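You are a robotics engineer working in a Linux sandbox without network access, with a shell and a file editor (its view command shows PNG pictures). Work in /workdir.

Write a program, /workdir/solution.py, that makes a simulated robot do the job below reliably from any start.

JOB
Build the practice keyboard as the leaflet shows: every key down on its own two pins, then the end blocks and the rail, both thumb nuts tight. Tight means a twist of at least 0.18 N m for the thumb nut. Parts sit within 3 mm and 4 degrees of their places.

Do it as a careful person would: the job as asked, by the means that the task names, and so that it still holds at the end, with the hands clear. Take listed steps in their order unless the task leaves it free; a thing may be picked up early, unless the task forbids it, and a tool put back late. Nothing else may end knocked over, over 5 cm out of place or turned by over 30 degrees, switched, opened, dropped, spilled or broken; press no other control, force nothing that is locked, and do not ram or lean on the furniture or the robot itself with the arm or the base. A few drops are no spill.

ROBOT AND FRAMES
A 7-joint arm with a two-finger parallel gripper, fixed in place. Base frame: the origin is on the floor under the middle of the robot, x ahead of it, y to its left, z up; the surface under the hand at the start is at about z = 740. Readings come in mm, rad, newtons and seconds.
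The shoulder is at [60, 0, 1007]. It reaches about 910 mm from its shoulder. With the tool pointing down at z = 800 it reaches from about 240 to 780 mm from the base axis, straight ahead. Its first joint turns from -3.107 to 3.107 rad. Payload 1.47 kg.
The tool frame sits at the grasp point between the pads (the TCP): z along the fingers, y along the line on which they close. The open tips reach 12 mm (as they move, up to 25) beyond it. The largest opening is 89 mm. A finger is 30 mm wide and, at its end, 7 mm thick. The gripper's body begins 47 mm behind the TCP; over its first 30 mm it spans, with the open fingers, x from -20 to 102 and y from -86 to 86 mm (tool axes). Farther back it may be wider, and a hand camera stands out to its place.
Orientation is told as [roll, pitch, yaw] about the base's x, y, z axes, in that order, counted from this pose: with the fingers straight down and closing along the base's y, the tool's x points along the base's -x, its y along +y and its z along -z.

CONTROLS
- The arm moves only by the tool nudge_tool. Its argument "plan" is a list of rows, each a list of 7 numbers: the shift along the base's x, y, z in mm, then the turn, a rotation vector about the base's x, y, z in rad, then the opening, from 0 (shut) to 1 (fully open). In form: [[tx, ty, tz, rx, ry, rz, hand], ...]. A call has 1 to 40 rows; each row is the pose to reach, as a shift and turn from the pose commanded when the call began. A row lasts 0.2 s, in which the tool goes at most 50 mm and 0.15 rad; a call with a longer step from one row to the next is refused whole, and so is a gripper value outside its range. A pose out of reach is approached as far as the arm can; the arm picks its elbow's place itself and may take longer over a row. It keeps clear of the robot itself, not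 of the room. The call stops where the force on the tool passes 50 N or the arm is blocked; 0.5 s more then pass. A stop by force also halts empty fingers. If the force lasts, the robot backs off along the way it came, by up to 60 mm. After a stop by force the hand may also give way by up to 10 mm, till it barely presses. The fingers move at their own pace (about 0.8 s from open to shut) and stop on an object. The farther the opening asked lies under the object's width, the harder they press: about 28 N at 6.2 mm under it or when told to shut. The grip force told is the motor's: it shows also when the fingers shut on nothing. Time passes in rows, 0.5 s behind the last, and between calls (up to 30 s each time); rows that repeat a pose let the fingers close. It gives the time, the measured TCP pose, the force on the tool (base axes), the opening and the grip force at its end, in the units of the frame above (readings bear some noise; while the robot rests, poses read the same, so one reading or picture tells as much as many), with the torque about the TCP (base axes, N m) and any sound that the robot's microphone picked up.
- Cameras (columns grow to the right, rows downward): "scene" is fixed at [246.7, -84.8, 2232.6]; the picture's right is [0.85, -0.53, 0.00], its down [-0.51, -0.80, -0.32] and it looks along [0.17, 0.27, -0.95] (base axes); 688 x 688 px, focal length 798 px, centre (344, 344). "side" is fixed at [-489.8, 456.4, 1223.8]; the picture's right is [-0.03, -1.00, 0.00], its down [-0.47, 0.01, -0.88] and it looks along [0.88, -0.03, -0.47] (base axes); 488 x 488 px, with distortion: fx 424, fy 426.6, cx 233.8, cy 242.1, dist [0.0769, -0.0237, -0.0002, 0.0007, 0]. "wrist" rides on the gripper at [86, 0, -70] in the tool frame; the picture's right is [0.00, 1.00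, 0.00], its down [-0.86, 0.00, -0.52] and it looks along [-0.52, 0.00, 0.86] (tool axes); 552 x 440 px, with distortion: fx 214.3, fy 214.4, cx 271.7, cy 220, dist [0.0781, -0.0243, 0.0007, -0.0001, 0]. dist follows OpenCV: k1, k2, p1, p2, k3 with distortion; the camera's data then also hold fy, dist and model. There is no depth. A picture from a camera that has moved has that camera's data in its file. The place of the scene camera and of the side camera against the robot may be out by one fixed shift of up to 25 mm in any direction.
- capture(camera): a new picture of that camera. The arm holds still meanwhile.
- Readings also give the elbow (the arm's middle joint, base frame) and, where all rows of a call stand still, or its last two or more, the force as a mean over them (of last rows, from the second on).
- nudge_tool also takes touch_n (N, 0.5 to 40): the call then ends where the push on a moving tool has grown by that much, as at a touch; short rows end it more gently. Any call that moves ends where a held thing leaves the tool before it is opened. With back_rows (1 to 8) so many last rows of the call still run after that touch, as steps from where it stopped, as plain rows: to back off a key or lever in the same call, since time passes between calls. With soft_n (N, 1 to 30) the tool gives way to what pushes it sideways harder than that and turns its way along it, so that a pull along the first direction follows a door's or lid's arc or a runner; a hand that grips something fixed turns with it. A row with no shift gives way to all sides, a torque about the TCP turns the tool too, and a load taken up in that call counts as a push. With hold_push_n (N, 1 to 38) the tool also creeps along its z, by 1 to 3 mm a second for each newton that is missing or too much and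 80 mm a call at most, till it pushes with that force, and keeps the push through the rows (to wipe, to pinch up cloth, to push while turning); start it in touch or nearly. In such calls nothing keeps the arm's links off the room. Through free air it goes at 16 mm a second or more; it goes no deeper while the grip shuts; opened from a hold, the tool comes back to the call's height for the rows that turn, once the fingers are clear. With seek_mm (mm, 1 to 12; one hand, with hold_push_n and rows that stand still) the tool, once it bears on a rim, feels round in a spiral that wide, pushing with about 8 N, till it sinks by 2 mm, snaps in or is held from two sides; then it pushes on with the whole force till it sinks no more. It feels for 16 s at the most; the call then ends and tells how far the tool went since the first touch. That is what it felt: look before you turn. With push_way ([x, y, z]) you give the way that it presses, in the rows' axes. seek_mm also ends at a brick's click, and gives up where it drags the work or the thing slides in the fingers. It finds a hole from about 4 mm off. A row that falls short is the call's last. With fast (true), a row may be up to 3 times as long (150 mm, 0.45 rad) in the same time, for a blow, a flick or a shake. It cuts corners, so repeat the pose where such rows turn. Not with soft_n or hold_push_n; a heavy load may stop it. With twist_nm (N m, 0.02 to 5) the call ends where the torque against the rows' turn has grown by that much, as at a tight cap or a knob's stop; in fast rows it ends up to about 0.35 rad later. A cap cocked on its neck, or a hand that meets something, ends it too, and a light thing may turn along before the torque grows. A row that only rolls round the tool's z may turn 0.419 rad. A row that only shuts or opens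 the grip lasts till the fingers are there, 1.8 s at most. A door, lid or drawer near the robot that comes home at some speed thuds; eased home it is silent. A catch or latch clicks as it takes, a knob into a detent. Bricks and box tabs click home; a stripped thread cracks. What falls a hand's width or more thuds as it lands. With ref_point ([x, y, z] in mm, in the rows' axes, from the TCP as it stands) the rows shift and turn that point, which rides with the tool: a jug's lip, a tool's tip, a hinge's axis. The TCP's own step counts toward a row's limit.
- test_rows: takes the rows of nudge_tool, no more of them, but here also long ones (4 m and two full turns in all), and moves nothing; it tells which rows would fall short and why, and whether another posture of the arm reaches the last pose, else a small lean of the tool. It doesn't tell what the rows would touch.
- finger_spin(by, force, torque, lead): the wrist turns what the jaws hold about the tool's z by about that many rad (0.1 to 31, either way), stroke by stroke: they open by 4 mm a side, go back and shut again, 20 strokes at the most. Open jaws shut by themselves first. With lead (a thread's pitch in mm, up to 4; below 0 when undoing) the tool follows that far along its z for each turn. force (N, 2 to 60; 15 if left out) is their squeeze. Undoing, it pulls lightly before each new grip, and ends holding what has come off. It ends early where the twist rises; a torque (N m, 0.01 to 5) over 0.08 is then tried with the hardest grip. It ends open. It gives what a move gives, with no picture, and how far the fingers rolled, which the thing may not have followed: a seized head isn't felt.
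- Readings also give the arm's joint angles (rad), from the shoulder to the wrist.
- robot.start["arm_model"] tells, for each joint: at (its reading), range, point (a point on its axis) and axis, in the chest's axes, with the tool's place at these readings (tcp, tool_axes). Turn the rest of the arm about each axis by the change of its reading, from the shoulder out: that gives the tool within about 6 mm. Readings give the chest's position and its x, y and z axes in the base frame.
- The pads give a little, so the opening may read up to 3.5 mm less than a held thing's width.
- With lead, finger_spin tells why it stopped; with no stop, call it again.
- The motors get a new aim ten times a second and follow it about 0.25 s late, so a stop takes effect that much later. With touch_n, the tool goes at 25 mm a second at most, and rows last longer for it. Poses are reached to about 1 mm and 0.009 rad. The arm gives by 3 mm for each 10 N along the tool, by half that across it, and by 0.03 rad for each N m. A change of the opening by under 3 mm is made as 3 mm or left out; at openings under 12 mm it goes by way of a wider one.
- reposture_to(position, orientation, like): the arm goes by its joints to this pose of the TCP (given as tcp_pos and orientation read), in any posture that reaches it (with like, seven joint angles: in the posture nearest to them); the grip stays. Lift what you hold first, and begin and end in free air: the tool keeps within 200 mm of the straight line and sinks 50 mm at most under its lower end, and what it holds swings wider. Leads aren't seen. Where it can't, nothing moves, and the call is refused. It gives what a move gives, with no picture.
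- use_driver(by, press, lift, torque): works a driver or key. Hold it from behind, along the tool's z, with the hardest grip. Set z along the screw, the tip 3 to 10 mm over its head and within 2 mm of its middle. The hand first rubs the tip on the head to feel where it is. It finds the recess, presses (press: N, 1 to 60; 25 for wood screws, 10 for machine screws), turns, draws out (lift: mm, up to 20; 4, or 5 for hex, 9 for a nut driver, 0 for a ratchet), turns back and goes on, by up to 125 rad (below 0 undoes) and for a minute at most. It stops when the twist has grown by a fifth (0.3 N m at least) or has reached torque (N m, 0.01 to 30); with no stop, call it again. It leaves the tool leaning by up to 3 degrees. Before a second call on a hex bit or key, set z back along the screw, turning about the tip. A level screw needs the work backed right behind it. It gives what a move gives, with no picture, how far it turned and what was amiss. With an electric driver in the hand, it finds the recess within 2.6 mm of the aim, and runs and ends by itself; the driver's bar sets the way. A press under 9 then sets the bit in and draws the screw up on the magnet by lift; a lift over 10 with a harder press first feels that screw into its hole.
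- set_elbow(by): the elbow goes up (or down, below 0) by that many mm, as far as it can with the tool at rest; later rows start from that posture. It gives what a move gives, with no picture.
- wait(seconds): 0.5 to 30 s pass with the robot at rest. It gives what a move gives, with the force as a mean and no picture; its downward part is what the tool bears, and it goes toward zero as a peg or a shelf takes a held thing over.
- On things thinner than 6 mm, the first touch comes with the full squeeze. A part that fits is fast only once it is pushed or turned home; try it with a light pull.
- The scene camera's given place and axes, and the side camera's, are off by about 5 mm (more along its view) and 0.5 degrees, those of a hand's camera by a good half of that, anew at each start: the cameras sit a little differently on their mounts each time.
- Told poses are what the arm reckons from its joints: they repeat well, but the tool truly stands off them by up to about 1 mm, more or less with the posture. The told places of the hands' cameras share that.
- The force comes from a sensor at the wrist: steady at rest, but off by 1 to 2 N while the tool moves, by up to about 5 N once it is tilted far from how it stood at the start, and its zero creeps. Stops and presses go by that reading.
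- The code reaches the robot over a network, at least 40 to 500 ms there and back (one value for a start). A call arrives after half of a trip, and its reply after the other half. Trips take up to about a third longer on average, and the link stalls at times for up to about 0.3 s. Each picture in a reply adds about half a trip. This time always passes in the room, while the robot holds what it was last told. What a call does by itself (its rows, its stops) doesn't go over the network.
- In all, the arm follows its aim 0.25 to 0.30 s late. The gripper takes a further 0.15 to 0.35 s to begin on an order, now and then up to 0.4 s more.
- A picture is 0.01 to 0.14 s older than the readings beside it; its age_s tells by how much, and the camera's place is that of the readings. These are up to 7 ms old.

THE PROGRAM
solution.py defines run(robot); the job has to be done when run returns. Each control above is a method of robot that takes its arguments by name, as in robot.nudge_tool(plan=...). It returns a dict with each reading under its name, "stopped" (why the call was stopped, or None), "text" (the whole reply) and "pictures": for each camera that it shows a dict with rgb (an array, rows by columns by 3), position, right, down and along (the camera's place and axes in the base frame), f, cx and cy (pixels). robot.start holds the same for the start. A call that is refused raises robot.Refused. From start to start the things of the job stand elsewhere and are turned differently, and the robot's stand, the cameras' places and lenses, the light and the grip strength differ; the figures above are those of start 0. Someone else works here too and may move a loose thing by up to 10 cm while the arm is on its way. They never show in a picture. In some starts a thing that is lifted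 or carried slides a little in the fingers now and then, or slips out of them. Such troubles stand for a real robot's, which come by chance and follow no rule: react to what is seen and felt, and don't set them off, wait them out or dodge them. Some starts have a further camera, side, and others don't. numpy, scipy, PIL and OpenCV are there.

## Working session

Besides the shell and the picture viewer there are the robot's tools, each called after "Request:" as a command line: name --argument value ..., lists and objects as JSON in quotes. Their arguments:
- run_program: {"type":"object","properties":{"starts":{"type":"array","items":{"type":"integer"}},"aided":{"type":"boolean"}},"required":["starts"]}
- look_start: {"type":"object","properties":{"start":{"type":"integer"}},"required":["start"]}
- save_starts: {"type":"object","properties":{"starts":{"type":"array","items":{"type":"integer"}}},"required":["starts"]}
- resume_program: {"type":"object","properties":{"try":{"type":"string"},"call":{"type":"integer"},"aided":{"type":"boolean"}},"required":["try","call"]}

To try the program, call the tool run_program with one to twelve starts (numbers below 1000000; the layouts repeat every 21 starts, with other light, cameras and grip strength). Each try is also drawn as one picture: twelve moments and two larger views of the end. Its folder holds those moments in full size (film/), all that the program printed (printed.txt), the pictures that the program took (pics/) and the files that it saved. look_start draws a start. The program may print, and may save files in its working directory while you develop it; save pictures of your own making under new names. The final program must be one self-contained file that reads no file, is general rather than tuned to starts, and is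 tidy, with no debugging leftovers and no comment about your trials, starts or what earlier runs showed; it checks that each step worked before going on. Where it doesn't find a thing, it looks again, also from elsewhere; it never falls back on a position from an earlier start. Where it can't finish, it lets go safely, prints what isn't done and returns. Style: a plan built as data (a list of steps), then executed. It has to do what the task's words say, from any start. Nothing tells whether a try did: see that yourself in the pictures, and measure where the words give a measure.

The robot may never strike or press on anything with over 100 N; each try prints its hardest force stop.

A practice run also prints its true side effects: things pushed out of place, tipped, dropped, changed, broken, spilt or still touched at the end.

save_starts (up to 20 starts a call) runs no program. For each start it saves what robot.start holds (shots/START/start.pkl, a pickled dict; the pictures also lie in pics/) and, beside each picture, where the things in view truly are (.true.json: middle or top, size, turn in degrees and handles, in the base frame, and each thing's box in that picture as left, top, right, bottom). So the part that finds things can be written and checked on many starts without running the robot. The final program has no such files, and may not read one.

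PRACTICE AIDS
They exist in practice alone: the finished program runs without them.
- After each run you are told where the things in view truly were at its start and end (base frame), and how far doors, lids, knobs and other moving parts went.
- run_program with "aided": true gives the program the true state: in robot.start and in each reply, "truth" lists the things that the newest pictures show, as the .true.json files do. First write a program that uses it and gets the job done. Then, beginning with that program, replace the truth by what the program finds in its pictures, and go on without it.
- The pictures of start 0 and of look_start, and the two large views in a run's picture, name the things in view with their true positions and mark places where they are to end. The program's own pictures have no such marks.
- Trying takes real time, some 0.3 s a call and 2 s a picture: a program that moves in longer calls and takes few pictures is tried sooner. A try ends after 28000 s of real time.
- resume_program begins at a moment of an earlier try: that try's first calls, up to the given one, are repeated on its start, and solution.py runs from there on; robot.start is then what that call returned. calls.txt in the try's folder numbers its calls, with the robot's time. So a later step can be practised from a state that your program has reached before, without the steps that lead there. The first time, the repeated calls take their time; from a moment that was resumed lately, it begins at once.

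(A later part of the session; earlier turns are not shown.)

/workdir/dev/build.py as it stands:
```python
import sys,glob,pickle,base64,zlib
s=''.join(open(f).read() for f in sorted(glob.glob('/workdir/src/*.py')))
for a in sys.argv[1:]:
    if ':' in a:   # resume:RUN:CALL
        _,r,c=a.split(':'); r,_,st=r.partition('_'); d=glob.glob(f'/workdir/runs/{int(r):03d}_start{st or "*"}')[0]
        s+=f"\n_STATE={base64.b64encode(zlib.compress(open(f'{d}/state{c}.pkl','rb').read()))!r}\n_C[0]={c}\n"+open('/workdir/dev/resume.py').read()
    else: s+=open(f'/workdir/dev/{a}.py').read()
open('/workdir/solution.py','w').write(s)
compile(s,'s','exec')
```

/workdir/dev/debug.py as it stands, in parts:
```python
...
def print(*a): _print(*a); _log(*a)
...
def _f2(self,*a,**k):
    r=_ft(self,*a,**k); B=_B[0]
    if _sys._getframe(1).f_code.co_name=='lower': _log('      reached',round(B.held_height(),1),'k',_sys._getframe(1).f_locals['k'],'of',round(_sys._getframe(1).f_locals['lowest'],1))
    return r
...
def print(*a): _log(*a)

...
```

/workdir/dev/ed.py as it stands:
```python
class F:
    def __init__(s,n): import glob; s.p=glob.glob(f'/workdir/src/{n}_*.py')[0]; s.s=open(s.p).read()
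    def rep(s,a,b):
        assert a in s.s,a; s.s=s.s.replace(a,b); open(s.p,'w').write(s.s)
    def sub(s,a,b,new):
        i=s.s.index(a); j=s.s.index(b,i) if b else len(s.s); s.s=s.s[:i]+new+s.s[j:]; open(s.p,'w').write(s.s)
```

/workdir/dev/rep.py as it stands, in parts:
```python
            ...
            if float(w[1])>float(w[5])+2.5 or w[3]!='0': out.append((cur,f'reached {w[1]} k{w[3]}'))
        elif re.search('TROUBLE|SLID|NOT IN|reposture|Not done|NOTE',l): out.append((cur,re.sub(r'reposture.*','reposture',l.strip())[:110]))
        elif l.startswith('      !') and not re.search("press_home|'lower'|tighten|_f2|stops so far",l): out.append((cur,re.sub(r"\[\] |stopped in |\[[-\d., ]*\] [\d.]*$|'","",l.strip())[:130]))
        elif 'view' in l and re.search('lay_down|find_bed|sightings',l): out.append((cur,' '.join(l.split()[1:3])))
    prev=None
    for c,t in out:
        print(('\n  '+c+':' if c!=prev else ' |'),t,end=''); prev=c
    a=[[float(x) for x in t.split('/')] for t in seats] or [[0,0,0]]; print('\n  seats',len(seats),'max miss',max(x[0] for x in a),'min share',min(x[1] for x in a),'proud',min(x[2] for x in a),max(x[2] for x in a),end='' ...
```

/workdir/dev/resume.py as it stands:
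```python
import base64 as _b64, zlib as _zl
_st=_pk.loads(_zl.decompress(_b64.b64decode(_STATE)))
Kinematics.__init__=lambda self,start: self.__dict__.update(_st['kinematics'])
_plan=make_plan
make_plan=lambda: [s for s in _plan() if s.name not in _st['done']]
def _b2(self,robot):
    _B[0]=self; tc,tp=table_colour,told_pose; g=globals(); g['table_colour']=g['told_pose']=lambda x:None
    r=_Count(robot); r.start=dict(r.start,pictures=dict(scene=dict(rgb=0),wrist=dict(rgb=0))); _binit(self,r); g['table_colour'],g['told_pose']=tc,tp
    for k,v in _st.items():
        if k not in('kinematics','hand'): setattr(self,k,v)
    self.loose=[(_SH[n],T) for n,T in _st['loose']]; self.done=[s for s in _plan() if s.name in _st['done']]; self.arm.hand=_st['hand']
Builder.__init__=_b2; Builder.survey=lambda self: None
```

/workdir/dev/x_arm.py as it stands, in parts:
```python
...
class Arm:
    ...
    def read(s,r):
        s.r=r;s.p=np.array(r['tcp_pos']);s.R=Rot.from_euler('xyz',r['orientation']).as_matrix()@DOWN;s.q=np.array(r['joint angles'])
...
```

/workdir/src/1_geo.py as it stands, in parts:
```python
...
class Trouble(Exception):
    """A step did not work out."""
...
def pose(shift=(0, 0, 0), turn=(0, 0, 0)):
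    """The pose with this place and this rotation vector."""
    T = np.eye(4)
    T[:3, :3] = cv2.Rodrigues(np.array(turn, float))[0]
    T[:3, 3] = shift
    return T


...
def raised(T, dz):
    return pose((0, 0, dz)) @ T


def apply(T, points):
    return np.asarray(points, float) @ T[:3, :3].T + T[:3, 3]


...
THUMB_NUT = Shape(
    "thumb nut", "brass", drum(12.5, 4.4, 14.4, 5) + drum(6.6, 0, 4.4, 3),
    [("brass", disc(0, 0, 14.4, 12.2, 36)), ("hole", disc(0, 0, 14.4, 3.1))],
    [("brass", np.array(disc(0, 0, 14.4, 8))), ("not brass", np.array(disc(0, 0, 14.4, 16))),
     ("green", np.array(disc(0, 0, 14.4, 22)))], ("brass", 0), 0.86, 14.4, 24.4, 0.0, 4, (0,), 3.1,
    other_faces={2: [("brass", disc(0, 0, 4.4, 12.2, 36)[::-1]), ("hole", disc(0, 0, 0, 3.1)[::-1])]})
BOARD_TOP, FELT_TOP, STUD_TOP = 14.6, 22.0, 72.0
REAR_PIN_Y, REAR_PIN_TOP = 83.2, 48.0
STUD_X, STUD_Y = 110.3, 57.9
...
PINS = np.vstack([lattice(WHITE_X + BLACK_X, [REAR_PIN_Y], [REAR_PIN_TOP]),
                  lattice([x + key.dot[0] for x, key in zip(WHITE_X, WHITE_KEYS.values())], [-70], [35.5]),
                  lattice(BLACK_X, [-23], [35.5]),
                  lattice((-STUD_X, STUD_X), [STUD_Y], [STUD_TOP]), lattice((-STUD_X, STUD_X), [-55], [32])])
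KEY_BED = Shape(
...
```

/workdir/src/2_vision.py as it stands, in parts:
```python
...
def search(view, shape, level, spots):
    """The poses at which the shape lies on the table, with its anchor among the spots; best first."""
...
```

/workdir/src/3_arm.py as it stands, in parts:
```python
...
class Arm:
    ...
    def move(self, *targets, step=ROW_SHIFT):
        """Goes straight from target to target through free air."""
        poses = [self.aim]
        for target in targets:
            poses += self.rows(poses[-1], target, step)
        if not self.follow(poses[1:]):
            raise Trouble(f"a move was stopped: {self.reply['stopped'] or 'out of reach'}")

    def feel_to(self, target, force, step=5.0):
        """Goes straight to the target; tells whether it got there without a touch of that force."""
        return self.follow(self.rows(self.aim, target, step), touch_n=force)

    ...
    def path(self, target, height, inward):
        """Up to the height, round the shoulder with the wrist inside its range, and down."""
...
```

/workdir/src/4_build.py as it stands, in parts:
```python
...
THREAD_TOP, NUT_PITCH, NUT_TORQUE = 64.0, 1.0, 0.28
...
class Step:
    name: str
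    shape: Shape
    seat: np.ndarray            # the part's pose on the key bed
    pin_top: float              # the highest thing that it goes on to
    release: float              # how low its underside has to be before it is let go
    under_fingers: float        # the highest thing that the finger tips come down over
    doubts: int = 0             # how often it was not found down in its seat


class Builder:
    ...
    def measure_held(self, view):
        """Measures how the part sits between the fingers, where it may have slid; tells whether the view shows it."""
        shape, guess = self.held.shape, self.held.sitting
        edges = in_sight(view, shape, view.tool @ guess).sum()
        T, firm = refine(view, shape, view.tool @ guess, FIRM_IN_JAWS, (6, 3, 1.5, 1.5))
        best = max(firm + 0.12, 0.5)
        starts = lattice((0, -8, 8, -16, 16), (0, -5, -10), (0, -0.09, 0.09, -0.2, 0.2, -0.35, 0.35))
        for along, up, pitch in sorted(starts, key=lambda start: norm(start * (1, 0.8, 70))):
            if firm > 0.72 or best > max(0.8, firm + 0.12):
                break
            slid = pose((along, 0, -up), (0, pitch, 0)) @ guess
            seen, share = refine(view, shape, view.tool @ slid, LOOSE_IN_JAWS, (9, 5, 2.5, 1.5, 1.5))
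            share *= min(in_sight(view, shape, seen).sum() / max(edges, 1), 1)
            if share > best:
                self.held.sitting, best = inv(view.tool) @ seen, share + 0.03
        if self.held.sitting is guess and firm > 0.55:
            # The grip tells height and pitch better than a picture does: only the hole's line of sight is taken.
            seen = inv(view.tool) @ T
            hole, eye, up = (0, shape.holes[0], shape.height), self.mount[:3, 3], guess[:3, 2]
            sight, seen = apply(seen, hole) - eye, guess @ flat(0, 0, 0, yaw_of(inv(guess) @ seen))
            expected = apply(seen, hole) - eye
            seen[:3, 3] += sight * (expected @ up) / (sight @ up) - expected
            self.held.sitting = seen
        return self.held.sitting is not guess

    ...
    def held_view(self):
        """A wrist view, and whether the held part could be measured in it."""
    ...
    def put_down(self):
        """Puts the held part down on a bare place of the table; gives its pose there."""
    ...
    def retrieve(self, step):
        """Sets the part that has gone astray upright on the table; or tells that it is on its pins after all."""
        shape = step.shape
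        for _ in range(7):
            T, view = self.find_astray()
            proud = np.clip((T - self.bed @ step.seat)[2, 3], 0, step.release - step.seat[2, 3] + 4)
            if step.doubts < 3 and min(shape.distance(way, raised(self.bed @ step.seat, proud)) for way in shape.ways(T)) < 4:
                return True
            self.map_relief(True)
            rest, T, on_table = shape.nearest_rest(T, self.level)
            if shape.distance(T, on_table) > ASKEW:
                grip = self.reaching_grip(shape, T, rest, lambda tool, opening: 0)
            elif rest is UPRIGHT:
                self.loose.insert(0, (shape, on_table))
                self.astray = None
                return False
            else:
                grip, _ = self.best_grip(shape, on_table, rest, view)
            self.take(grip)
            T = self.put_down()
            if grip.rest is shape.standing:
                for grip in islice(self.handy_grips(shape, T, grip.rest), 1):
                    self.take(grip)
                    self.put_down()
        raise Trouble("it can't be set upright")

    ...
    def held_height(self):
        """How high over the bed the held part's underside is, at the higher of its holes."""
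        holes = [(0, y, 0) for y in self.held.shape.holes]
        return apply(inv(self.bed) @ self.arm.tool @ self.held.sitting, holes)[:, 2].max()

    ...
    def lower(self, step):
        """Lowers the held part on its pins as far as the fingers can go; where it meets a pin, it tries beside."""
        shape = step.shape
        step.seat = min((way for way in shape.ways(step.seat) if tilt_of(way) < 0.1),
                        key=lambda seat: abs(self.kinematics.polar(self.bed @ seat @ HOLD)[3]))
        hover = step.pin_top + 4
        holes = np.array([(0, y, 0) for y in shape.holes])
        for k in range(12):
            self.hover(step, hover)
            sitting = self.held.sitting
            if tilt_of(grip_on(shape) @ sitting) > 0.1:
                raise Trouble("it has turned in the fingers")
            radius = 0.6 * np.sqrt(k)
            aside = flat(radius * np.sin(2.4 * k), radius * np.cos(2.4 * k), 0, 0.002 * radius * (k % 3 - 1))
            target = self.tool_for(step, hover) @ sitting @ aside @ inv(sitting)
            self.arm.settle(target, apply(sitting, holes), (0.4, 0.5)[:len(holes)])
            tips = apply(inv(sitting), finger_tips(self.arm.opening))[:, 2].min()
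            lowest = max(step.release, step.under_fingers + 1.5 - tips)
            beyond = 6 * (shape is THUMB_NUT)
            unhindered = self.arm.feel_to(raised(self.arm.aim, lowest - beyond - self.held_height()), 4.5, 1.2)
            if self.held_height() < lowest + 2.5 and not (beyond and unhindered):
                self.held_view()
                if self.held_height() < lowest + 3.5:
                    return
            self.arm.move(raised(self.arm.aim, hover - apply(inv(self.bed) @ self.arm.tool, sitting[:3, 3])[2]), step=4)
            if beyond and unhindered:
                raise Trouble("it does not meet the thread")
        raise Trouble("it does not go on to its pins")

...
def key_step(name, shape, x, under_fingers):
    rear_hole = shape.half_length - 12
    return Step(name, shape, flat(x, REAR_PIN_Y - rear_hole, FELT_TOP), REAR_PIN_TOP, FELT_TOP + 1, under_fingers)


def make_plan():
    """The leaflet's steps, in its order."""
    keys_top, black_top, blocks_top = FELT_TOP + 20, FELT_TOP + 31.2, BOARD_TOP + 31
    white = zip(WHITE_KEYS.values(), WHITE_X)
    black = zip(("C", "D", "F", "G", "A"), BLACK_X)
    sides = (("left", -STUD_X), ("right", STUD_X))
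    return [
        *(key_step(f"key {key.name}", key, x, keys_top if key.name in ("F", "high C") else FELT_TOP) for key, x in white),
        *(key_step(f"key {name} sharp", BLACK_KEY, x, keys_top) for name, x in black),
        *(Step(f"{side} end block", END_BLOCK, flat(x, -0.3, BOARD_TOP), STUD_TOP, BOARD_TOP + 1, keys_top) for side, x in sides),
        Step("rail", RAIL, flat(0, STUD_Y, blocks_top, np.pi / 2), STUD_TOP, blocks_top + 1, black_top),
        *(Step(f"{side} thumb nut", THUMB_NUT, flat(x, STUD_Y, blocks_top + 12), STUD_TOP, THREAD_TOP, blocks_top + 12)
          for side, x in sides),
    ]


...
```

View /workdir/runs/016_start3/film.png

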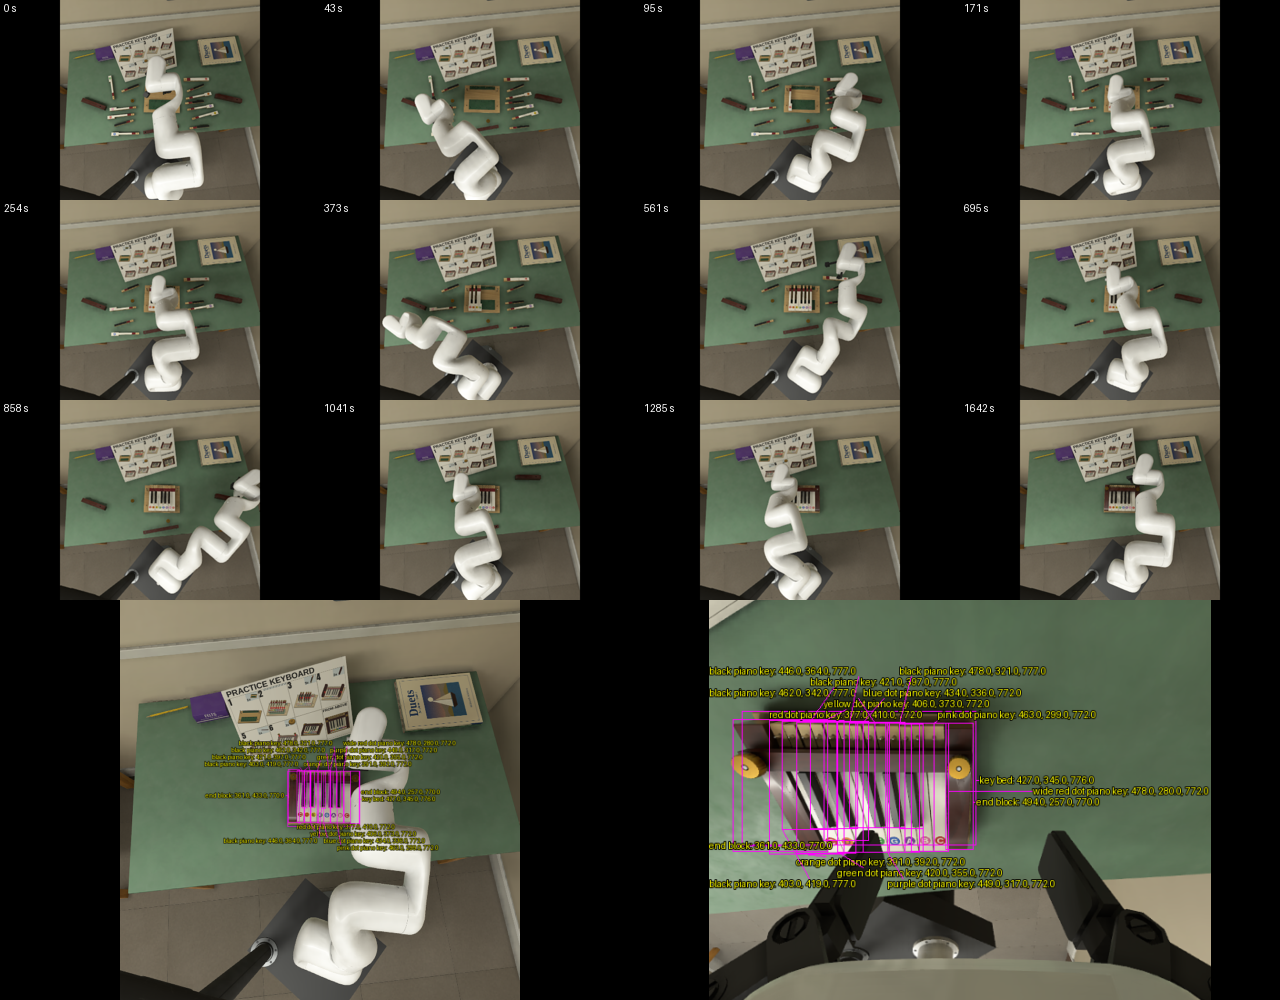

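```bash
cd /workdir && rm -rf src_v16 && cp -r src src_v16
awk '/== step key G call/,/== step key A call/' runs/016_start18/log.txt | grep -v "^    view" | cut -c1-210 | head -60
```

```text
== step key G call 133 t 259.9 real 184
      travel 1 [0.66, 386.1, 874.89, -1.27, -0.0, 0.0] dq [-0.0, 0.0, 0.0, 0.0, 0.0, -0.0, -0.0]
      travel 1 [0.97, 374.07, 874.89, -0.37, -0.0, 0.0] dq [-0.3, -0.0, 0.3, 0.0, 0.1, -0.0, -0.1]
      fit 42 measure_loose G [-1.46, 1.28, -0.06, 0.21, 0.01, 1.6] 1.0
      travel 1 [0.98, 371.11, 874.89, -0.37, -0.0, 0.0] dq [-0.3, -0.0, 0.3, 0.0, 0.1, -0.0, -0.1]
      fit 43 take G [-0.03, 0.03, 0.57, 0.51, -0.01, 0.0] 1.0
      fit 44 measure_held G [0.05, -0.06, 0.42, 0.21, 0.02, -0.9] 0.98
      travel 1 [-0.02, 415.06, 859.67, -0.02, -0.0, 0.0] dq [0.2, 0.0, -0.2, -0.0, -0.0, 0.0, 0.0]
      fit 45 measure_held G [0.03, -0.05, -0.38, -0.09, -0.01, 0.09] 0.96
      fit 45 measure_bed keyboard [0.16, 0.22, -0.08, 0.02, 0.04, -0.12] 0.88
      fit 46 measure_held G [-0.02, -0.03, -0.35, -0.1, -0.0, -0.02] 0.95
      fit 46 measure_bed keyboard [-0.34, 0.07, 0.53, 0.01, 0.04, 0.02] 0.84
      settle 0 [[0.21, 0.12], [0.21, 0.03]]
      ! 293.5 call 151 ['feel_to', 'lower'] stopped in row 24: touch [] [475.3 -10.  799.7] [-0.1, -0.1, -0.4] 12.0
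      reached 25.9 k 0 of 23.0
      fit 47 measure_held G [-0.01, -0.01, -0.52, -0.2, 0.0, 0.0] 0.94
      fit 47 measure_bed keyboard [0.0, -0.23, -0.05, -0.01, 0.06, -0.09] 0.83
      settle 2 [[0.17, 0.23], [0.16, -0.15]]
      reached 25.5 k 1 of 23.0
      fit 48 measure_held G [0.05, -0.07, -0.69, -0.21, -0.01, 0.05] 0.92
      fit 48 measure_bed keyboard [0.19, 0.36, -0.11, -0.02, 0.04, 0.17] 0.83
      settle 3 [[0.22, -0.12], [0.22, 0.1]]
      ! 319.0 call 164 ['feel_to', 'lower'] stopped in row 25: touch [] [475.7  -9.6 799. ] [-0.6, -0.6, 1.5] 12.0
      reached 25.6 k 2 of 23.0
      fit 49 measure_held G [-0.06, -0.06, -0.76, -0.21, -0.01, -0.09] 0.94
      fit 49 measure_bed keyboard [-0.19, 0.04, 0.12, 0.01, 0.04, -0.09] 0.83
      settle 2 [[0.19, 0.4], [0.19, 0.36]]
      ! 327.6 call 170 ['feel_to', 'lower'] stopped in row 8: touch [] [475.1 -10.2 819.1] [-0.6, 0.0, 0.5] 12.0
      reached 45.7 k 3 of 23.0
      fit 50 measure_held G [0.01, 0.07, -0.53, -0.07, -0.01, 0.05] 0.92
      fit 50 measure_bed keyboard [0.14, -0.31, 0.15, 0.0, 0.03, -0.07] 0.83
      settle 3 [[0.17, 0.09], [0.17, -0.12]]
      reached 25.1 k 4 of 23.0
      fit 51 measure_held G [0.02, -0.16, -0.8, -0.24, -0.03, -0.02] 0.94
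      fit 52 measure_bed keyboard [-0.1, 0.06, -0.15, -0.0, 0.04, -0.06] 0.86
      fit 52 seen_in_place G [-0.22, -0.38, 0.67, 0.36, -0.0, 0.15] 0.98
      travel 1 [-0.02, 415.44, 874.89, -0.01, -0.0, 0.0] dq [0.2, 0.0, -0.2, -0.0, -0.0, 0.0, 0.0]
      ! 353.4 call 185 ['feel_to', 'press_home'] stopped in row 12: touch [] [475.2  -9.7 806.3] [0.1, 0.2, 0.1] 0.0
   seat key G 0.51 0.98 0.3
== step key A call 186 t 354.8 real 255
```

```bash
cd /workdir && awk '/== step key C sharp call/,/== step key D sharp call/' runs/016_start18/log.txt | grep -v "^    view\|measure_bed" | cut -c1-170 | awk '!/fit .* measure_held/ || (n++<12)' | head -70
```

```text
== step key C sharp call 270 t 502.5 real 357
      travel 1 [-0.35, 456.07, 874.89, -0.36, -0.0, 0.0] dq [0.1, 0.0, -0.1, -0.0, 0.0, 0.0, -0.0]
      fit 77 measure_loose black key [-0.12, -0.64, 0.3, 0.26, -0.0, -0.07] 0.91
      travel 1 [-0.35, 459.33, 874.89, -0.36, -0.0, 0.0] dq [0.1, 0.0, -0.1, -0.0, 0.0, 0.0, -0.0]
      fit 78 take black key [-0.14, 0.05, 0.25, 0.31, 0.0, 0.34] 0.91
      fit 79 measure_held black key [-0.67, 1.16, -0.19, -0.03, -0.06, -0.39] 0.36
      fit 79 measure_held black key [-0.06, -0.49, -6.91, -5.55, 0.03, -0.35] 0.93
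      SLID [-0.1, -0.5, -6.9] [-0.056, 0.0, -0.003] opening 10.4 view 79
      travel 1 [0.17, 437.27, 873.06, 0.18, -0.0, 0.06] dq [-0.1, -0.0, 0.1, 0.0, 0.0, -0.0, -0.0]
      fit 80 measure_held black key [-0.07, -0.02, -0.1, 0.0, 0.02, -0.22] 0.79
      fit 81 measure_held black key [0.01, -0.0, -0.03, 0.0, 0.02, -0.18] 0.74
      settle 0 [[-0.09, 0.15], [-0.09, 0.39]]
      ! 529.0 call 286 ['feel_to', 'lower'] stopped in row 23: touch [] [489.5  72.2 815.3] [0.0, -0.2, 0.3] 10.4
      reached 28.9 k 0 of 23.0
      fit 82 measure_held black key [0.02, -0.01, -0.16, -0.05, 0.02, -0.0] 0.79
      settle 2 [[0.31, 0.17], [0.31, 0.3]]
      ! 540.5 call 292 ['feel_to', 'lower'] stopped in row 23: touch [] [489.4  73.  815.9] [0.2, 0.0, 0.4] 10.4
      reached 29.3 k 1 of 23.0
      fit 83 measure_held black key [-0.25, -0.02, -0.01, -0.1, -0.01, -0.42] 0.75
      settle 1 [[-0.21, -0.19], [-0.21, -0.32]]
      ! 547.4 call 297 ['feel_to', 'lower'] stopped in row 7: touch [] [490.5  72.8 833.6] [-0.1, -0.4, -0.3] 10.4
      reached 46.8 k 2 of 23.0
      fit 84 measure_held black key [0.27, -0.02, -0.32, 0.1, 0.05, 0.21] 0.76
      settle 3 [[-0.35, 0.14], [-0.34, 0.2]]
      ! 556.0 call 304 ['feel_to', 'lower'] stopped in row 6: touch [] [490.6  71.9 833.5] [-0.7, -0.4, 0.8] 10.4
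      reached 46.8 k 3 of 23.0
      fit 85 measure_held black key [-0.11, -0.06, 0.01, 0.02, 0.0, -0.14] 0.77
      settle 3 [[-0.36, -0.05], [-0.37, -0.19]]
      ! 568.1 call 311 ['feel_to', 'lower'] stopped in row 24: touch [] [489.3  73.1 815.1] [0.4, -0.2, -0.2] 10.4
      reached 28.4 k 4 of 23.0
      fit 86 measure_held black key [0.1, 0.04, -0.03, -0.07, 0.01, -0.24] 0.75
      settle 2 [[-0.16, 0.11], [-0.17, -0.12]]
      ! 576.1 call 317 ['feel_to', 'lower'] stopped in row 6: touch [] [491.2  73.5 834.5] [0.1, -0.1, 0.1] 10.4
      reached 47.7 k 5 of 23.0
      fit 87 measure_held black key [0.07, 0.0, -0.53, 0.19, 0.02, 0.17] 0.9
      settle 1 [[-0.16, -0.21], [-0.16, -0.09]]
      ! 583.1 call 322 ['feel_to', 'lower'] stopped in row 11: touch [] [488.9  72.4 830.7] [-0.2, 0.8, 0.6] 10.4
      reached 44.4 k 6 of 23.0
      fit 88 measure_held black key [-0.21, -0.01, -0.35, 0.09, -0.01, 0.02] 0.71
      fit 88 measure_held black key [0.01, 0.99, -3.36, 4.93, 0.04, 0.39] 0.96
      SLID [0.0, 1.0, -3.4] [0.049, 0.0, 0.004] opening 10.4 view 88
      settle 1 [[-0.11, -0.16], [-0.11, -0.36]]
      reached 22.8 k 7 of 23.0
      fit 90 seen_in_place black key [-0.62, -0.15, 0.14, 0.25, -0.0, -0.1] 0.98
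      travel 1 [0.16, 447.53, 874.89, 0.18, -0.0, 0.0] dq [-0.1, 0.0, 0.1, 0.0, -0.0, -0.0, 0.0]
      ! 606.0 call 335 ['feel_to', 'press_home'] stopped in row 12: touch [] [502.2  72.8 817.1] [-0.4, -0.5, 0.9] 0.0
   seat key C sharp 0.69 0.98 -0.1
== step key D sharp call 336 t 607.7 real 453
```

```bash
cd /workdir && cat > /tmp/e.py <<'EOF'
import sys; sys.path.insert(0,'/workdir/dev')
from ed import F
f=F(4)
f.rep('''    release: float              # how low its underside has to be before it is let go
''','''    engaged: float              # with its underside lower than this it is on all its pins
''')
f.rep("step.release - step.seat[2, 3] + 4)","step.engaged - step.seat[2, 3] + 1.5)")
f.sub('''            lowest = max(step.release''','''        raise Trouble("it does not go on to its pins")''','''            lowest = max(step.seat[2, 3] + 1, step.under_fingers + 1.5 - tips)
            enough = max(step.engaged, lowest + 2.5)
            unhindered = self.arm.feel_to(raised(self.arm.aim, lowest - self.held_height()), 4.5, 1.2)
            threadless = shape is THUMB_NUT and unhindered
            if self.held_height() < enough and not threadless:
                self.held_view()
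                if self.held_height() < enough + 1:
                    return
            self.arm.move(raised(self.arm.aim, hover - apply(inv(self.bed) @ self.arm.tool, sitting[:3, 3])[2]), step=4)
            if threadless:
                raise Trouble("it does not meet the thread")
''')
f.rep("REAR_PIN_TOP, FELT_TOP + 1, under_fingers)","REAR_PIN_TOP, FRONT_PIN_TOP - 4.5, under_fingers)")
f.rep("STUD_TOP, BOARD_TOP + 1, keys_top) for side, x in sides),","STUD_TOP, DOWEL_TOP - 6, keys_top)\n          for side, x in sides),")
f.rep("STUD_TOP, blocks_top + 1, black_top)","STUD_TOP, STUD_TOP - 16, black_top)")
f.rep("STUD_TOP, THREAD_TOP, blocks_top + 12)","STUD_TOP, THREAD_TOP + 2.5, blocks_top + 12)")
f.sub('''        for along, up, pitch in sorted(starts''','''            slid = pose((along''','''        starts = sorted(starts, key=lambda start: norm(start * (1, 0.8, 70)))
        for along, up, pitch in starts[:0 if firm > 0.84 else 2 if firm > 0.72 else None]:
            if best > max(0.8, firm + 0.12):
                break
''')
f=F(1)
f.rep("REAR_PIN_Y, REAR_PIN_TOP = 83.2, 48.0","REAR_PIN_Y, REAR_PIN_TOP, FRONT_PIN_TOP, DOWEL_TOP = 83.2, 48.0, 35.5, 32.0")
f.rep("[-70], [35.5])","[-70], [FRONT_PIN_TOP])"); f.rep("[-23], [35.5])","[-23], [FRONT_PIN_TOP])"); f.rep("[-55], [32])","[-55], [DOWEL_TOP])")
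s=open('/workdir/dev/debug.py').read()
s=s.replace("round(_sys._getframe(1).f_locals['lowest'],1)","round(_sys._getframe(1).f_locals['enough']-2.5,1)")
open('/workdir/dev/debug.py','w').write(s)
s=open('/workdir/dev/rep.py').read()
s=s.replace("press_home|'lower'|tighten|_f2|stops so far","press_home|'lower'|tighten|_f2|stops so far|fingers rolled|put_down.*touch|left the tool")
s=s.replace("""        elif re.search('TROUBLE|SLID""","""        elif 'fingers rolled' in l: out.append((cur,re.sub(r".*rolled: ([-\\d.]*).*",r"\\1",l)[:4]+'T'*('torque asked' in l)))
        elif re.search('TROUBLE|SLID""")
s=s.replace("""re.sub(r'reposture.*','reposture',l.strip())[:110]""","""re.sub(r'reposture.*','reposture',re.sub(r"TROUBLE .*left the tool.*call","DROP",l.strip())).replace('TROUBLE ','')[:110]""")
s=s.replace("""    prev=None
""","""    prev=None; out=[o for i,o in enumerate(out) if not(i and 'sightings' in o[1] and 'sightings' in out[i-1][1] and i+1<len(out) and 'sightings' in out[i+1][1])]
""")
s=s.replace("print('  last',last)","print('  last',last[8:],'|',L[-2][:60])")
open('/workdir/dev/rep.py','w').write(s)
EOF
python3 /tmp/e.py && python3 dev/rep.py 16_7 && python3 dev/build.py debug resume:14_17:17 x_topple
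```

```text
## 016_start7

  : reposture
  key G@116: ('it is no longer where it was seen',) 211.4 call 121
  key high C@206: 60 sightings
  key G sharp@313: reached 43.2 k0 | reached 27.7 k1
  left end block@370: DROP 384 | NOTE found 108 end block 1.84 [493.0, 250.0, 1.0] up [-0.0, 0.0, 1.0] yaw -9 s 7 | reached 70.9 k0 | reached 71.1 k1 | SLID [0.0, -4.4, 1.0] [0.009, -0.001, -0.0] opening 30.0 view 118 | reached 22.3 k2
  right end block@434: DROP 465 | NOTE found 129 end block 1.94 [561.0, -175.0, 2.0] up [0.09, -0.01, 1.0] yaw 158 s 7 | NOTE found 133 end block 2.03 [556.0, -176.0, 1.0] up [0.02, 0.0, 1.0] yaw -22 s 8
  rail@511: DROP 521 | NOTE found 146 rail 2.46 [283.0, 17.0, 13.0] up [0.2, 0.0, -0.98] yaw -84 s 8
  left thumb nut@587: 18.5 | 15.7 | 3.87T | 0.01T
  right thumb nut@617: 19.0 | 15.7 | 3.19T | 0.01T
  seats 18 max miss 1.06 min share 0.69 proud 0.5 1.2  last right thumb nut call 617 t 1239.4 real 1197 | The keyboard is built.
```

Request:
resume_program --try "014_start17" --call 17

```text
start 17: the program ran to its end; ended at 1992 s after 711 calls; force stops 0; side effects: none; picture: runs/017_start17/film.png
truly, at the start (base frame, mm): key bed middle [260.0, -421.0, 776.0], turned -132.0 degrees; red dot piano key middle [404.0, -165.0, 750.0], turned 135.0 degrees; orange dot piano key middle [83.0, -623.0, 750.0], turned -32.0 degrees; yellow dot piano key middle [-7.0, -489.0, 750.0], turned -48.0 degrees; green dot piano key middle [626.0, -368.0, 750.0], turned 122.0 degrees; blue dot piano key middle [460.0, -16.0, 750.0], turned 118.0 degrees; purple dot piano key middle [11.0, -538.0, 750.0], turned -47.0 degrees; pink dot piano key middle [452.0, -196.0, 750.0], turned 140.0 degrees; wide red dot piano key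 middle [153.0, -699.0, 750.0], turned -46.0 degrees; black piano key middle [331.0, -160.0, 755.0], turned -64.0 degrees; black piano key middle [470.0, -328.0, 755.0], turned 174.0 degrees; black piano key middle [-23.0, -443.0, 755.0], turned -41.0 degrees; black piano key middle [132.0, -660.0, 755.0], turned -50.0 degrees; black piano key middle [60.0, -553.0, 755.0], turned -42.0 degrees; end block middle [655.0, -101.0, 755.0], turned -8.0 degrees; end block middle [-82.0, -698.0, 755.0], turned -136.0 degrees
truly, at the end (base frame, mm): key bed middle [260.0, -421.0, 776.0], turned -132.0 degrees; red dot piano key middle [592.0, -227.0, 750.0], turned 80.0 degrees; orange dot piano key middle [83.0, -623.0, 750.0], turned -32.0 degrees; yellow dot piano key middle [-148.0, -589.0, 750.0], turned -20.0 degrees; green dot piano key middle [626.0, -368.0, 750.0], turned 122.0 degrees; blue dot piano key middle [460.0, -16.0, 750.0], turned 118.0 degrees; purple dot piano key middle [11.0, -538.0, 750.0], turned -47.0 degrees; pink dot piano key middle [452.0, -196.0, 750.0], turned 140.0 degrees; wide red dot piano key middle [153.0, -699.0, 750.0], turned -46.0 degrees; black piano key middle [331.0, -160.0, 755.0], turned -64.0 degrees; black piano key middle [519.0, 80.0, 755.0], turned 100.0 degrees; black piano key middle [-23.0, -443.0, 755.0], turned -41.0 degrees; black piano key middle [132.0, -660.0, 755.0], turned -50.0 degrees; black piano key middle [57.0, -566.0, 755.0], turned -40.0 degrees; end block middle [655.0, -101.0, 755.0], turned -8.0 degrees; end block middle [512.0, -312.0, 755.0], turned -90.0 degrees
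```

```bash
cd /workdir && grep -E "== step|NOTE|TROUBLE|reposture|->" runs/017_start17/log.txt | sed 's/^ *//; s/NOTE //' | cut -c1-125
```

```text
== step C 2 call 17 t 40.4
take for rest [4] [-0.59, 371.23, 770.21, -1.37, -0.0, 0.79] 12.8
reposture [0.5, -1.0, -1.5, 2.6, -0.4, 0.8, -1.4] [-1.0, -0.1, -0.0, 2.5, 0.9, 1.1, -2.3]
-> [-1.0, -0.1, 0.0, 2.5, 0.9, 1.1, -2.3]
take for rest [2] [-0.46, 588.06, 888.5, -1.51, -0.0, -0.79] 12.8
grip 12.8
reposture [-1.2, 0.2, 0.8, 2.2, 2.2, 0.0, -2.4] [-0.4, 0.1, 0.0, 2.3, 1.8, 0.1, -2.0]
-> [-0.4, 0.1, -0.0, 2.3, 1.9, 0.1, -2.0]
put [592.0, -232.0, 20.0] up [-0.0, 0.0, -1.0] yaw 170
reposture [0.2, 0.5, -0.8, 1.8, 0.6, 0.9, 1.8] [-0.5, 0.3, 0.0, 1.8, 0.2, 0.9, 2.1]
-> [-0.5, 0.3, 0.0, 1.8, 0.2, 0.9, 2.1]
found 10 C 2.24 [591.0, -232.0, 21.0] up [0.01, -0.0, -1.0] yaw 170 s 8
take for rest [4] [-0.44, 527.12, 770.21, -0.26, -0.0, 0.79] 12.8
reposture [-1.5, 0.4, 1.0, 2.1, -2.8, -0.1, 2.2] [-0.4, 0.1, 0.0, 2.3, 1.9, 0.1, -2.0]
-> [-0.5, 0.1, 0.1, 2.3, 1.9, 0.1, -2.0]
take for rest [0] [-0.45, 584.55, 888.5, -1.5, -0.0, -0.79] 12.8
found 20 C 2.3 [592.0, -232.0, 1.0] up [0.0, -0.0, 1.0] yaw 170 s 7
== step thumb nut 2 call 105 t 275.7
reposture [-0.6, -0.2, -0.9, 2.5, -0.2, 0.8, 0.2] [-1.5, -0.2, 0.0, 2.4, 0.0, 0.9, 0.1]
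-> [-1.4, -0.2, -0.0, 2.4, -0.0, 0.9, 0.1]
take for rest [4] [-1.51, 382.51, 769.31, -0.99, -0.0, 1.08] 24.7
reposture [-0.5, -1.0, -1.6, 2.8, 0.3, 0.4, -1.8] [-2.0, -0.1, -0.0, 2.7, 1.3, 1.1, -2.5]
-> [-1.9, -0.1, -0.1, 2.7, 1.3, 1.1, -2.5]
take for rest [2] [-0.54, 575.51, 769.36, -2.46, -0.0, -0.31] 24.7
grip 24.0
reposture [-0.7, 0.4, 0.3, 1.1, 3.0, -1.6, -3.1] [-0.5, -0.2, 0.0, 1.8, -0.0, 1.5, -0.0]
-> [-0.7, 0.4, 0.3, 1.1, 3.0, -1.6, -3.1]
reposture [0.3, 0.3, -0.9, 2.3, 2.9, 0.5, -2.7] [-0.5, -0.7, -0.0, 2.9, 0.1, -0.1, -0.1]
-> [0.3, 0.3, -0.9, 2.3, 2.9, 0.5, -2.7]
reposture [1.1, 0.5, -2.0, 1.8, 0.5, 1.6, -0.4] [-0.5, -0.2, 0.0, 1.8, -0.0, 1.5, -0.0]
-> [1.1, 0.5, -2.0, 1.8, 0.5, 1.6, -0.4]
reposture [1.3, 0.4, -2.1, 1.8, 0.4, 1.6, -0.3] [-0.5, -0.2, 0.0, 1.8, -0.0, 1.5, -0.0]
-> [1.3, 0.4, -2.1, 1.8, 0.4, 1.6, -0.3]
put [544.0, -288.0, 14.0] up [-0.0, 0.0, -1.0] yaw 150
reposture [1.0, 0.8, -2.1, 1.7, 0.7, 1.8, -2.8] [-0.4, -0.2, 0.0, 1.8, -0.0, 1.5, -2.2]
-> [-0.4, -0.2, -0.0, 1.8, 0.0, 1.5, -2.2]
found 33 thumb nut 2.38 [544.0, -287.0, 16.0] up [0.05, -0.04, -1.0] yaw 61 s 8
take for rest [2] [-0.53, 561.91, 767.37, -1.58, -0.0, 0.0] 24.7
found 40 thumb nut 2.33 [544.0, -321.0, 16.0] up [0.08, -0.08, -0.99] yaw -46 s 8
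take for rest [4] [-0.56, 572.75, 766.91, 1.03, -0.0, 1.08] 24.7
reposture [0.7, 0.8, -1.1, 2.1, -0.7, 0.5, 2.0] [-0.2, 0.1, -0.0, 1.9, -1.2, 1.2, 1.9]
-> [-0.2, 0.1, -0.0, 1.9, -1.2, 1.2, 1.9]
take for rest [0] [-0.59, 577.18, 769.36, 2.21, -0.0, -0.31] 24.7
reposture [-0.4, 0.4, -0.3, 1.1, -3.0, -1.7, 2.7] [-0.6, -0.2, 0.0, 1.8, -0.0, 1.5, -0.4]
-> [-0.4, 0.4, -0.3, 1.1, -3.0, -1.7, 2.7]
reposture [-0.9, 0.6, -0.0, 2.2, -0.9, -0.8, 0.3] [-0.7, -0.4, -0.0, 2.8, 2.0, 0.5, -2.4]
-> [-0.9, 0.6, -0.0, 2.2, -0.9, -0.8, 0.3]
reposture [-0.7, 0.5, -0.0, 2.3, -0.5, -0.8, 0.2] [-0.6, -0.4, -0.0, 2.8, 2.5, 0.4, -2.6]
-> [-0.7, 0.5, -0.0, 2.3, -0.5, -0.8, 0.2]
reposture [-0.7, 0.5, -0.0, 2.3, -0.5, -0.8, 0.2] [-0.6, -0.4, -0.0, 2.8, 2.5, 0.4, -2.6]
-> [-0.7, 0.5, -0.0, 2.3, -0.5, -0.8, 0.2]
reposture [0.9, 0.7, -2.0, 1.8, 0.6, 1.7, 0.9] [-0.7, -0.2, -0.0, 1.8, -0.0, 1.5, 1.4]
-> [0.9, 0.7, -2.0, 1.8, 0.6, 1.7, 0.9]
reposture [0.9, 0.6, -2.0, 1.8, 0.6, 1.7, 0.9] [-0.7, -0.2, -0.0, 1.8, -0.0, 1.5, 1.4]
-> [0.9, 0.6, -2.0, 1.8, 0.6, 1.7, 0.9]
reposture [0.8, 0.6, -1.0, 2.9, -0.2, -1.2, 0.5] [-0.2, -0.0, 0.0, 3.0, 0.1, -0.9, -0.0]
-> [-0.1, -0.0, -0.1, 3.0, 0.0, -0.9, -0.0]
reposture [-0.6, 0.8, 0.6, 1.3, 2.8, -1.3, -2.2] [-0.3, 0.2, 0.0, 2.0, 0.1, 1.1, 0.6]
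-> [-0.3, 0.2, 0.1, 2.0, 0.1, 1.1, 0.6]
found 52 thumb nut 2.4 [494.0, -63.0, 19.0] up [-0.02, 0.0, -1.0] yaw 175 s 7
== step black key 1 call 255 t 690.6
take for rest [4] [-0.25, 537.11, 770.2, -2.34, -0.0, 0.79] 12.1
take for rest [1] [0.16, 530.7, 848.79, 2.43, -0.0, -0.79] 20.0
grip 18.8
reposture [-1.9, -0.2, 2.0, 2.7, -0.4, -0.5, 0.5] [0.2, 0.0, 0.0, 2.7, 0.1, -0.4, -0.1]
-> [-0.1, 0.0, 0.3, 2.7, 0.2, -0.4, -0.1]
put [562.0, 94.0, 6.0] up [-1.0, 0.0, 0.0] yaw -170
reposture [0.9, 0.6, -0.7, 1.7, -2.8, -0.9, 0.7] [0.4, 0.0, -0.0, 2.3, -0.2, 0.8, -2.0]
-> [0.5, 0.0, -0.1, 2.3, -0.2, 0.8, -2.1]
found 70 black key 2.16 [561.0, 95.0, 9.0] up [-0.99, 0.0, -0.17] yaw -170 s 7
take for rest [4] [0.21, 469.01, 770.25, 0.03, -0.0, 0.79] 20.0
reposture [0.7, 0.0, -0.5, 2.4, -3.0, 0.0, 3.0] [0.2, -0.0, 0.0, 2.8, 0.1, -0.4, -0.1]
-> [0.2, -0.0, 0.0, 2.8, 0.1, -0.4, -0.1]
take for rest [0] [0.23, 525.88, 848.74, -2.56, -0.0, -0.79] 12.1
reposture [-0.6, 0.5, 0.8, 1.8, 2.8, -0.9, -0.7] [0.0, -0.1, 0.0, 2.4, 0.2, 0.8, 2.0]
-> [0.0, -0.1, 0.0, 2.4, 0.2, 0.8, 2.0]
found 81 black key 1.38 [518.0, 79.0, 1.0] up [-0.01, -0.0, 1.0] yaw -170 s 8
== step end block 3 call 364 t 972.1
reposture [-1.2, 0.7, -0.6, 1.8, 0.9, 0.3, -0.6] [-1.8, 0.5, -0.0, 1.9, -0.0, 0.2, 0.0]
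-> [-1.7, 0.5, -0.0, 1.9, 0.0, 0.2, -0.0]
take for rest [4] [-1.83, 683.96, 770.04, -1.03, -0.0, 0.79] 29.6
take for rest [3] [-1.95, 559.52, 888.27, 2.59, 0.0, -0.79] 31.0
grip 30.8
put [-175.0, -603.0, 15.0] up [1.0, 0.0, -0.0] yaw -110
reposture [-1.5, 0.8, -0.8, 1.5, 0.8, 1.1, 1.8] [-2.1, 0.6, 0.0, 1.5, 0.1, 1.0, 2.1]
-> [-2.0, 0.6, -0.1, 1.5, 0.2, 1.0, 2.1]
found 95 end block 2.02 [-175.0, -603.0, 17.0] up [1.0, -0.01, -0.07] yaw -110 s 8
take for rest [4] [-1.92, 592.11, 769.99, -0.01, -0.0, 0.79] 31.0
take for rest [0] [-0.62, 534.35, 888.33, -2.37, 0.0, -0.79] 29.6
reposture [0.1, 0.4, -0.9, 2.0, 0.6, 0.9, 1.8] [-0.7, 0.2, 0.0, 2.0, 0.2, 0.8, 2.1]
-> [-0.7, 0.2, -0.0, 2.0, 0.2, 0.8, 2.1]
found 106 end block 1.79 [527.0, -305.0, 1.0] up [0.03, -0.0, 1.0] yaw -1 s 8
== step E 1 call 454 t 1222.0
take for rest [4] [-1.62, 456.71, 770.21, 0.78, -0.0, 0.79] 12.8
reposture [-2.9, -0.8, 1.7, 2.6, 0.6, 0.2, 0.7] [-1.4, -0.1, 0.0, 2.5, -1.3, 0.6, 2.1]
-> [-1.4, -0.1, -0.0, 2.5, -1.3, 0.7, 2.0]
take for rest [1] [-1.5, 373.24, 888.54, 1.47, -0.0, -0.79] 20.0
grip 20.0
put [-153.0, -581.0, 6.0] up [-1.0, 0.0, 0.0] yaw 70
reposture [-2.7, 0.7, 1.1, 1.8, -0.9, 1.1, -1.6] [-1.8, 0.2, -0.0, 1.7, -0.1, 1.1, -2.1]
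-> [-1.7, 0.2, -0.0, 1.7, -0.1, 1.1, -2.1]
reposture [-1.3, 0.5, -0.8, 1.9, 0.6, 0.9, 1.8] [-2.0, 0.3, 0.0, 1.9, 0.2, 0.9, 2.1]
-> [-1.9, 0.3, -0.1, 1.9, 0.2, 0.9, 2.1]
found 119 E 2.01 [-154.0, -580.0, 8.0] up [-1.0, 0.0, -0.03] yaw 70 s 8
take for rest [4] [-1.91, 563.57, 770.25, 0.01, -0.0, 0.79] 20.0
reposture [-2.2, 0.3, 0.2, 2.1, -2.5, -0.0, 2.4] [-1.8, 0.2, -0.1, 2.5, 0.0, -0.3, -0.0]
-> [-1.8, 0.2, -0.1, 2.5, -0.0, -0.3, 0.0]
take for rest [0] [-1.87, 547.28, 888.5, -2.57, -0.0, -0.79] 12.8
reposture [-2.7, 0.8, 1.1, 1.7, -0.9, 1.1, -1.7] [-1.8, -0.2, 0.0, 2.4, -0.2, 0.9, -2.1]
-> [-1.7, -0.2, -0.0, 2.4, -0.2, 0.9, -2.1]
found 129 E 2.25 [-144.0, -592.0, 1.0] up [-0.01, -0.0, 1.0] yaw 70 s 8
== step black key 2 call 544 t 1477.1
take for rest [4] [-1.52, 523.14, 770.2, 0.78, -0.0, 0.79] 12.1
reposture [0.2, 0.5, -2.1, 1.8, 0.4, 1.6, 0.4] [-1.5, -0.2, -0.0, 1.8, -0.0, 1.5, 0.8]
-> [-1.5, -0.2, -0.0, 1.8, -0.0, 1.5, 0.8]
take for rest [2] [-1.61, 441.44, 848.74, -2.48, -0.0, -0.79] 12.1
grip 12.0
put [56.0, -568.0, 31.0] up [-0.0, 0.0, -1.0] yaw 50
reposture [-2.4, 0.4, 1.0, 2.1, -0.6, 0.9, -1.8] [-1.4, 0.2, -0.0, 2.1, -0.2, 0.8, -2.1]
-> [-1.4, 0.2, -0.0, 2.1, -0.2, 0.8, -2.1]
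found 142 black key 1.62 [56.0, -567.0, 32.0] up [-0.1, -0.01, -0.99] yaw 50 s 9
take for rest [4] [-1.53, 536.43, 779.4, 0.74, -0.0, 0.79] 12.1
reposture [0.3, 0.4, -2.1, 1.8, 0.3, 1.6, 0.5] [-1.5, -0.2, -0.0, 1.8, -0.0, 1.5, 0.7]
-> [-1.5, -0.2, -0.0, 1.8, -0.0, 1.5, 0.7]
take for rest [0] [-1.53, 538.64, 848.74, -2.23, -0.0, -0.79] 12.1
reposture [-2.4, 0.5, 1.0, 2.0, -0.7, 0.9, -1.7] [-1.5, 0.2, -0.0, 2.0, -0.2, 0.8, -2.1]
-> [-1.4, 0.2, -0.0, 2.0, -0.2, 0.8, -2.1]
found 152 black key 1.36 [57.0, -567.0, 0.0] up [0.05, 0.0, 1.0] yaw 50 s 8
== step end block 2 call 635 t 1734.5
take for rest [4] [-0.64, 511.85, 770.04, -0.62, -0.0, 0.79] 29.6
reposture [-1.1, -0.2, 0.8, 1.8, 0.2, 1.5, 0.9] [-0.2, -0.2, -0.0, 1.8, -0.0, 1.5, 1.0]
-> [-0.2, -0.2, 0.0, 1.8, -0.0, 1.5, 1.0]
take for rest [2] [-0.12, 509.62, 888.33, 2.15, 0.0, -0.79] 29.6
grip 30.0
put [616.0, 16.0, 31.0] up [-0.0, 0.0, -1.0] yaw 40
reposture [0.8, 0.5, -1.0, 1.9, 0.7, 1.0, 1.7] [-0.1, 0.3, 0.0, 1.9, 0.2, 0.9, 2.1]
-> [-0.0, 0.3, -0.0, 1.9, 0.2, 0.9, 2.1]
found 165 end block 1.99 [614.0, 14.0, 1.0] up [-0.01, -0.01, 1.0] yaw 40 s 8
take for rest [4] [-0.04, 514.32, 770.04, -0.74, -0.0, 0.79] 29.6
reposture [-1.1, -0.3, 0.9, 1.8, 0.2, 1.5, -0.9] [-0.0, -0.2, 0.0, 1.8, -0.0, 1.5, -0.7]
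-> [-0.1, -0.2, 0.0, 1.8, 0.0, 1.5, -0.7]
take for rest [0] [-0.65, 552.33, 888.33, 1.96, 0.0, -0.79] 29.6
reposture [1.1, -0.4, -1.8, 2.4, 1.1, 0.2, -1.9] [-0.8, 0.1, 0.0, 2.4, 1.4, 0.5, -2.0]
-> [-0.6, 0.1, -0.1, 2.4, 1.4, 0.5, -2.0]
reposture [0.1, 0.3, -0.8, 2.1, 0.5, 0.8, 1.8] [-0.7, 0.2, 0.0, 2.1, 0.2, 0.8, 2.1]
-> [-0.7, 0.2, -0.0, 2.1, 0.2, 0.8, 2.1]
found 175 end block 1.98 [511.0, -314.0, -0.0] up [0.04, 0.0, 1.0] yaw 0 s 9
```

```bash
cd /workdir
python3 dev/build.py debug
```

```text
(no output)
```

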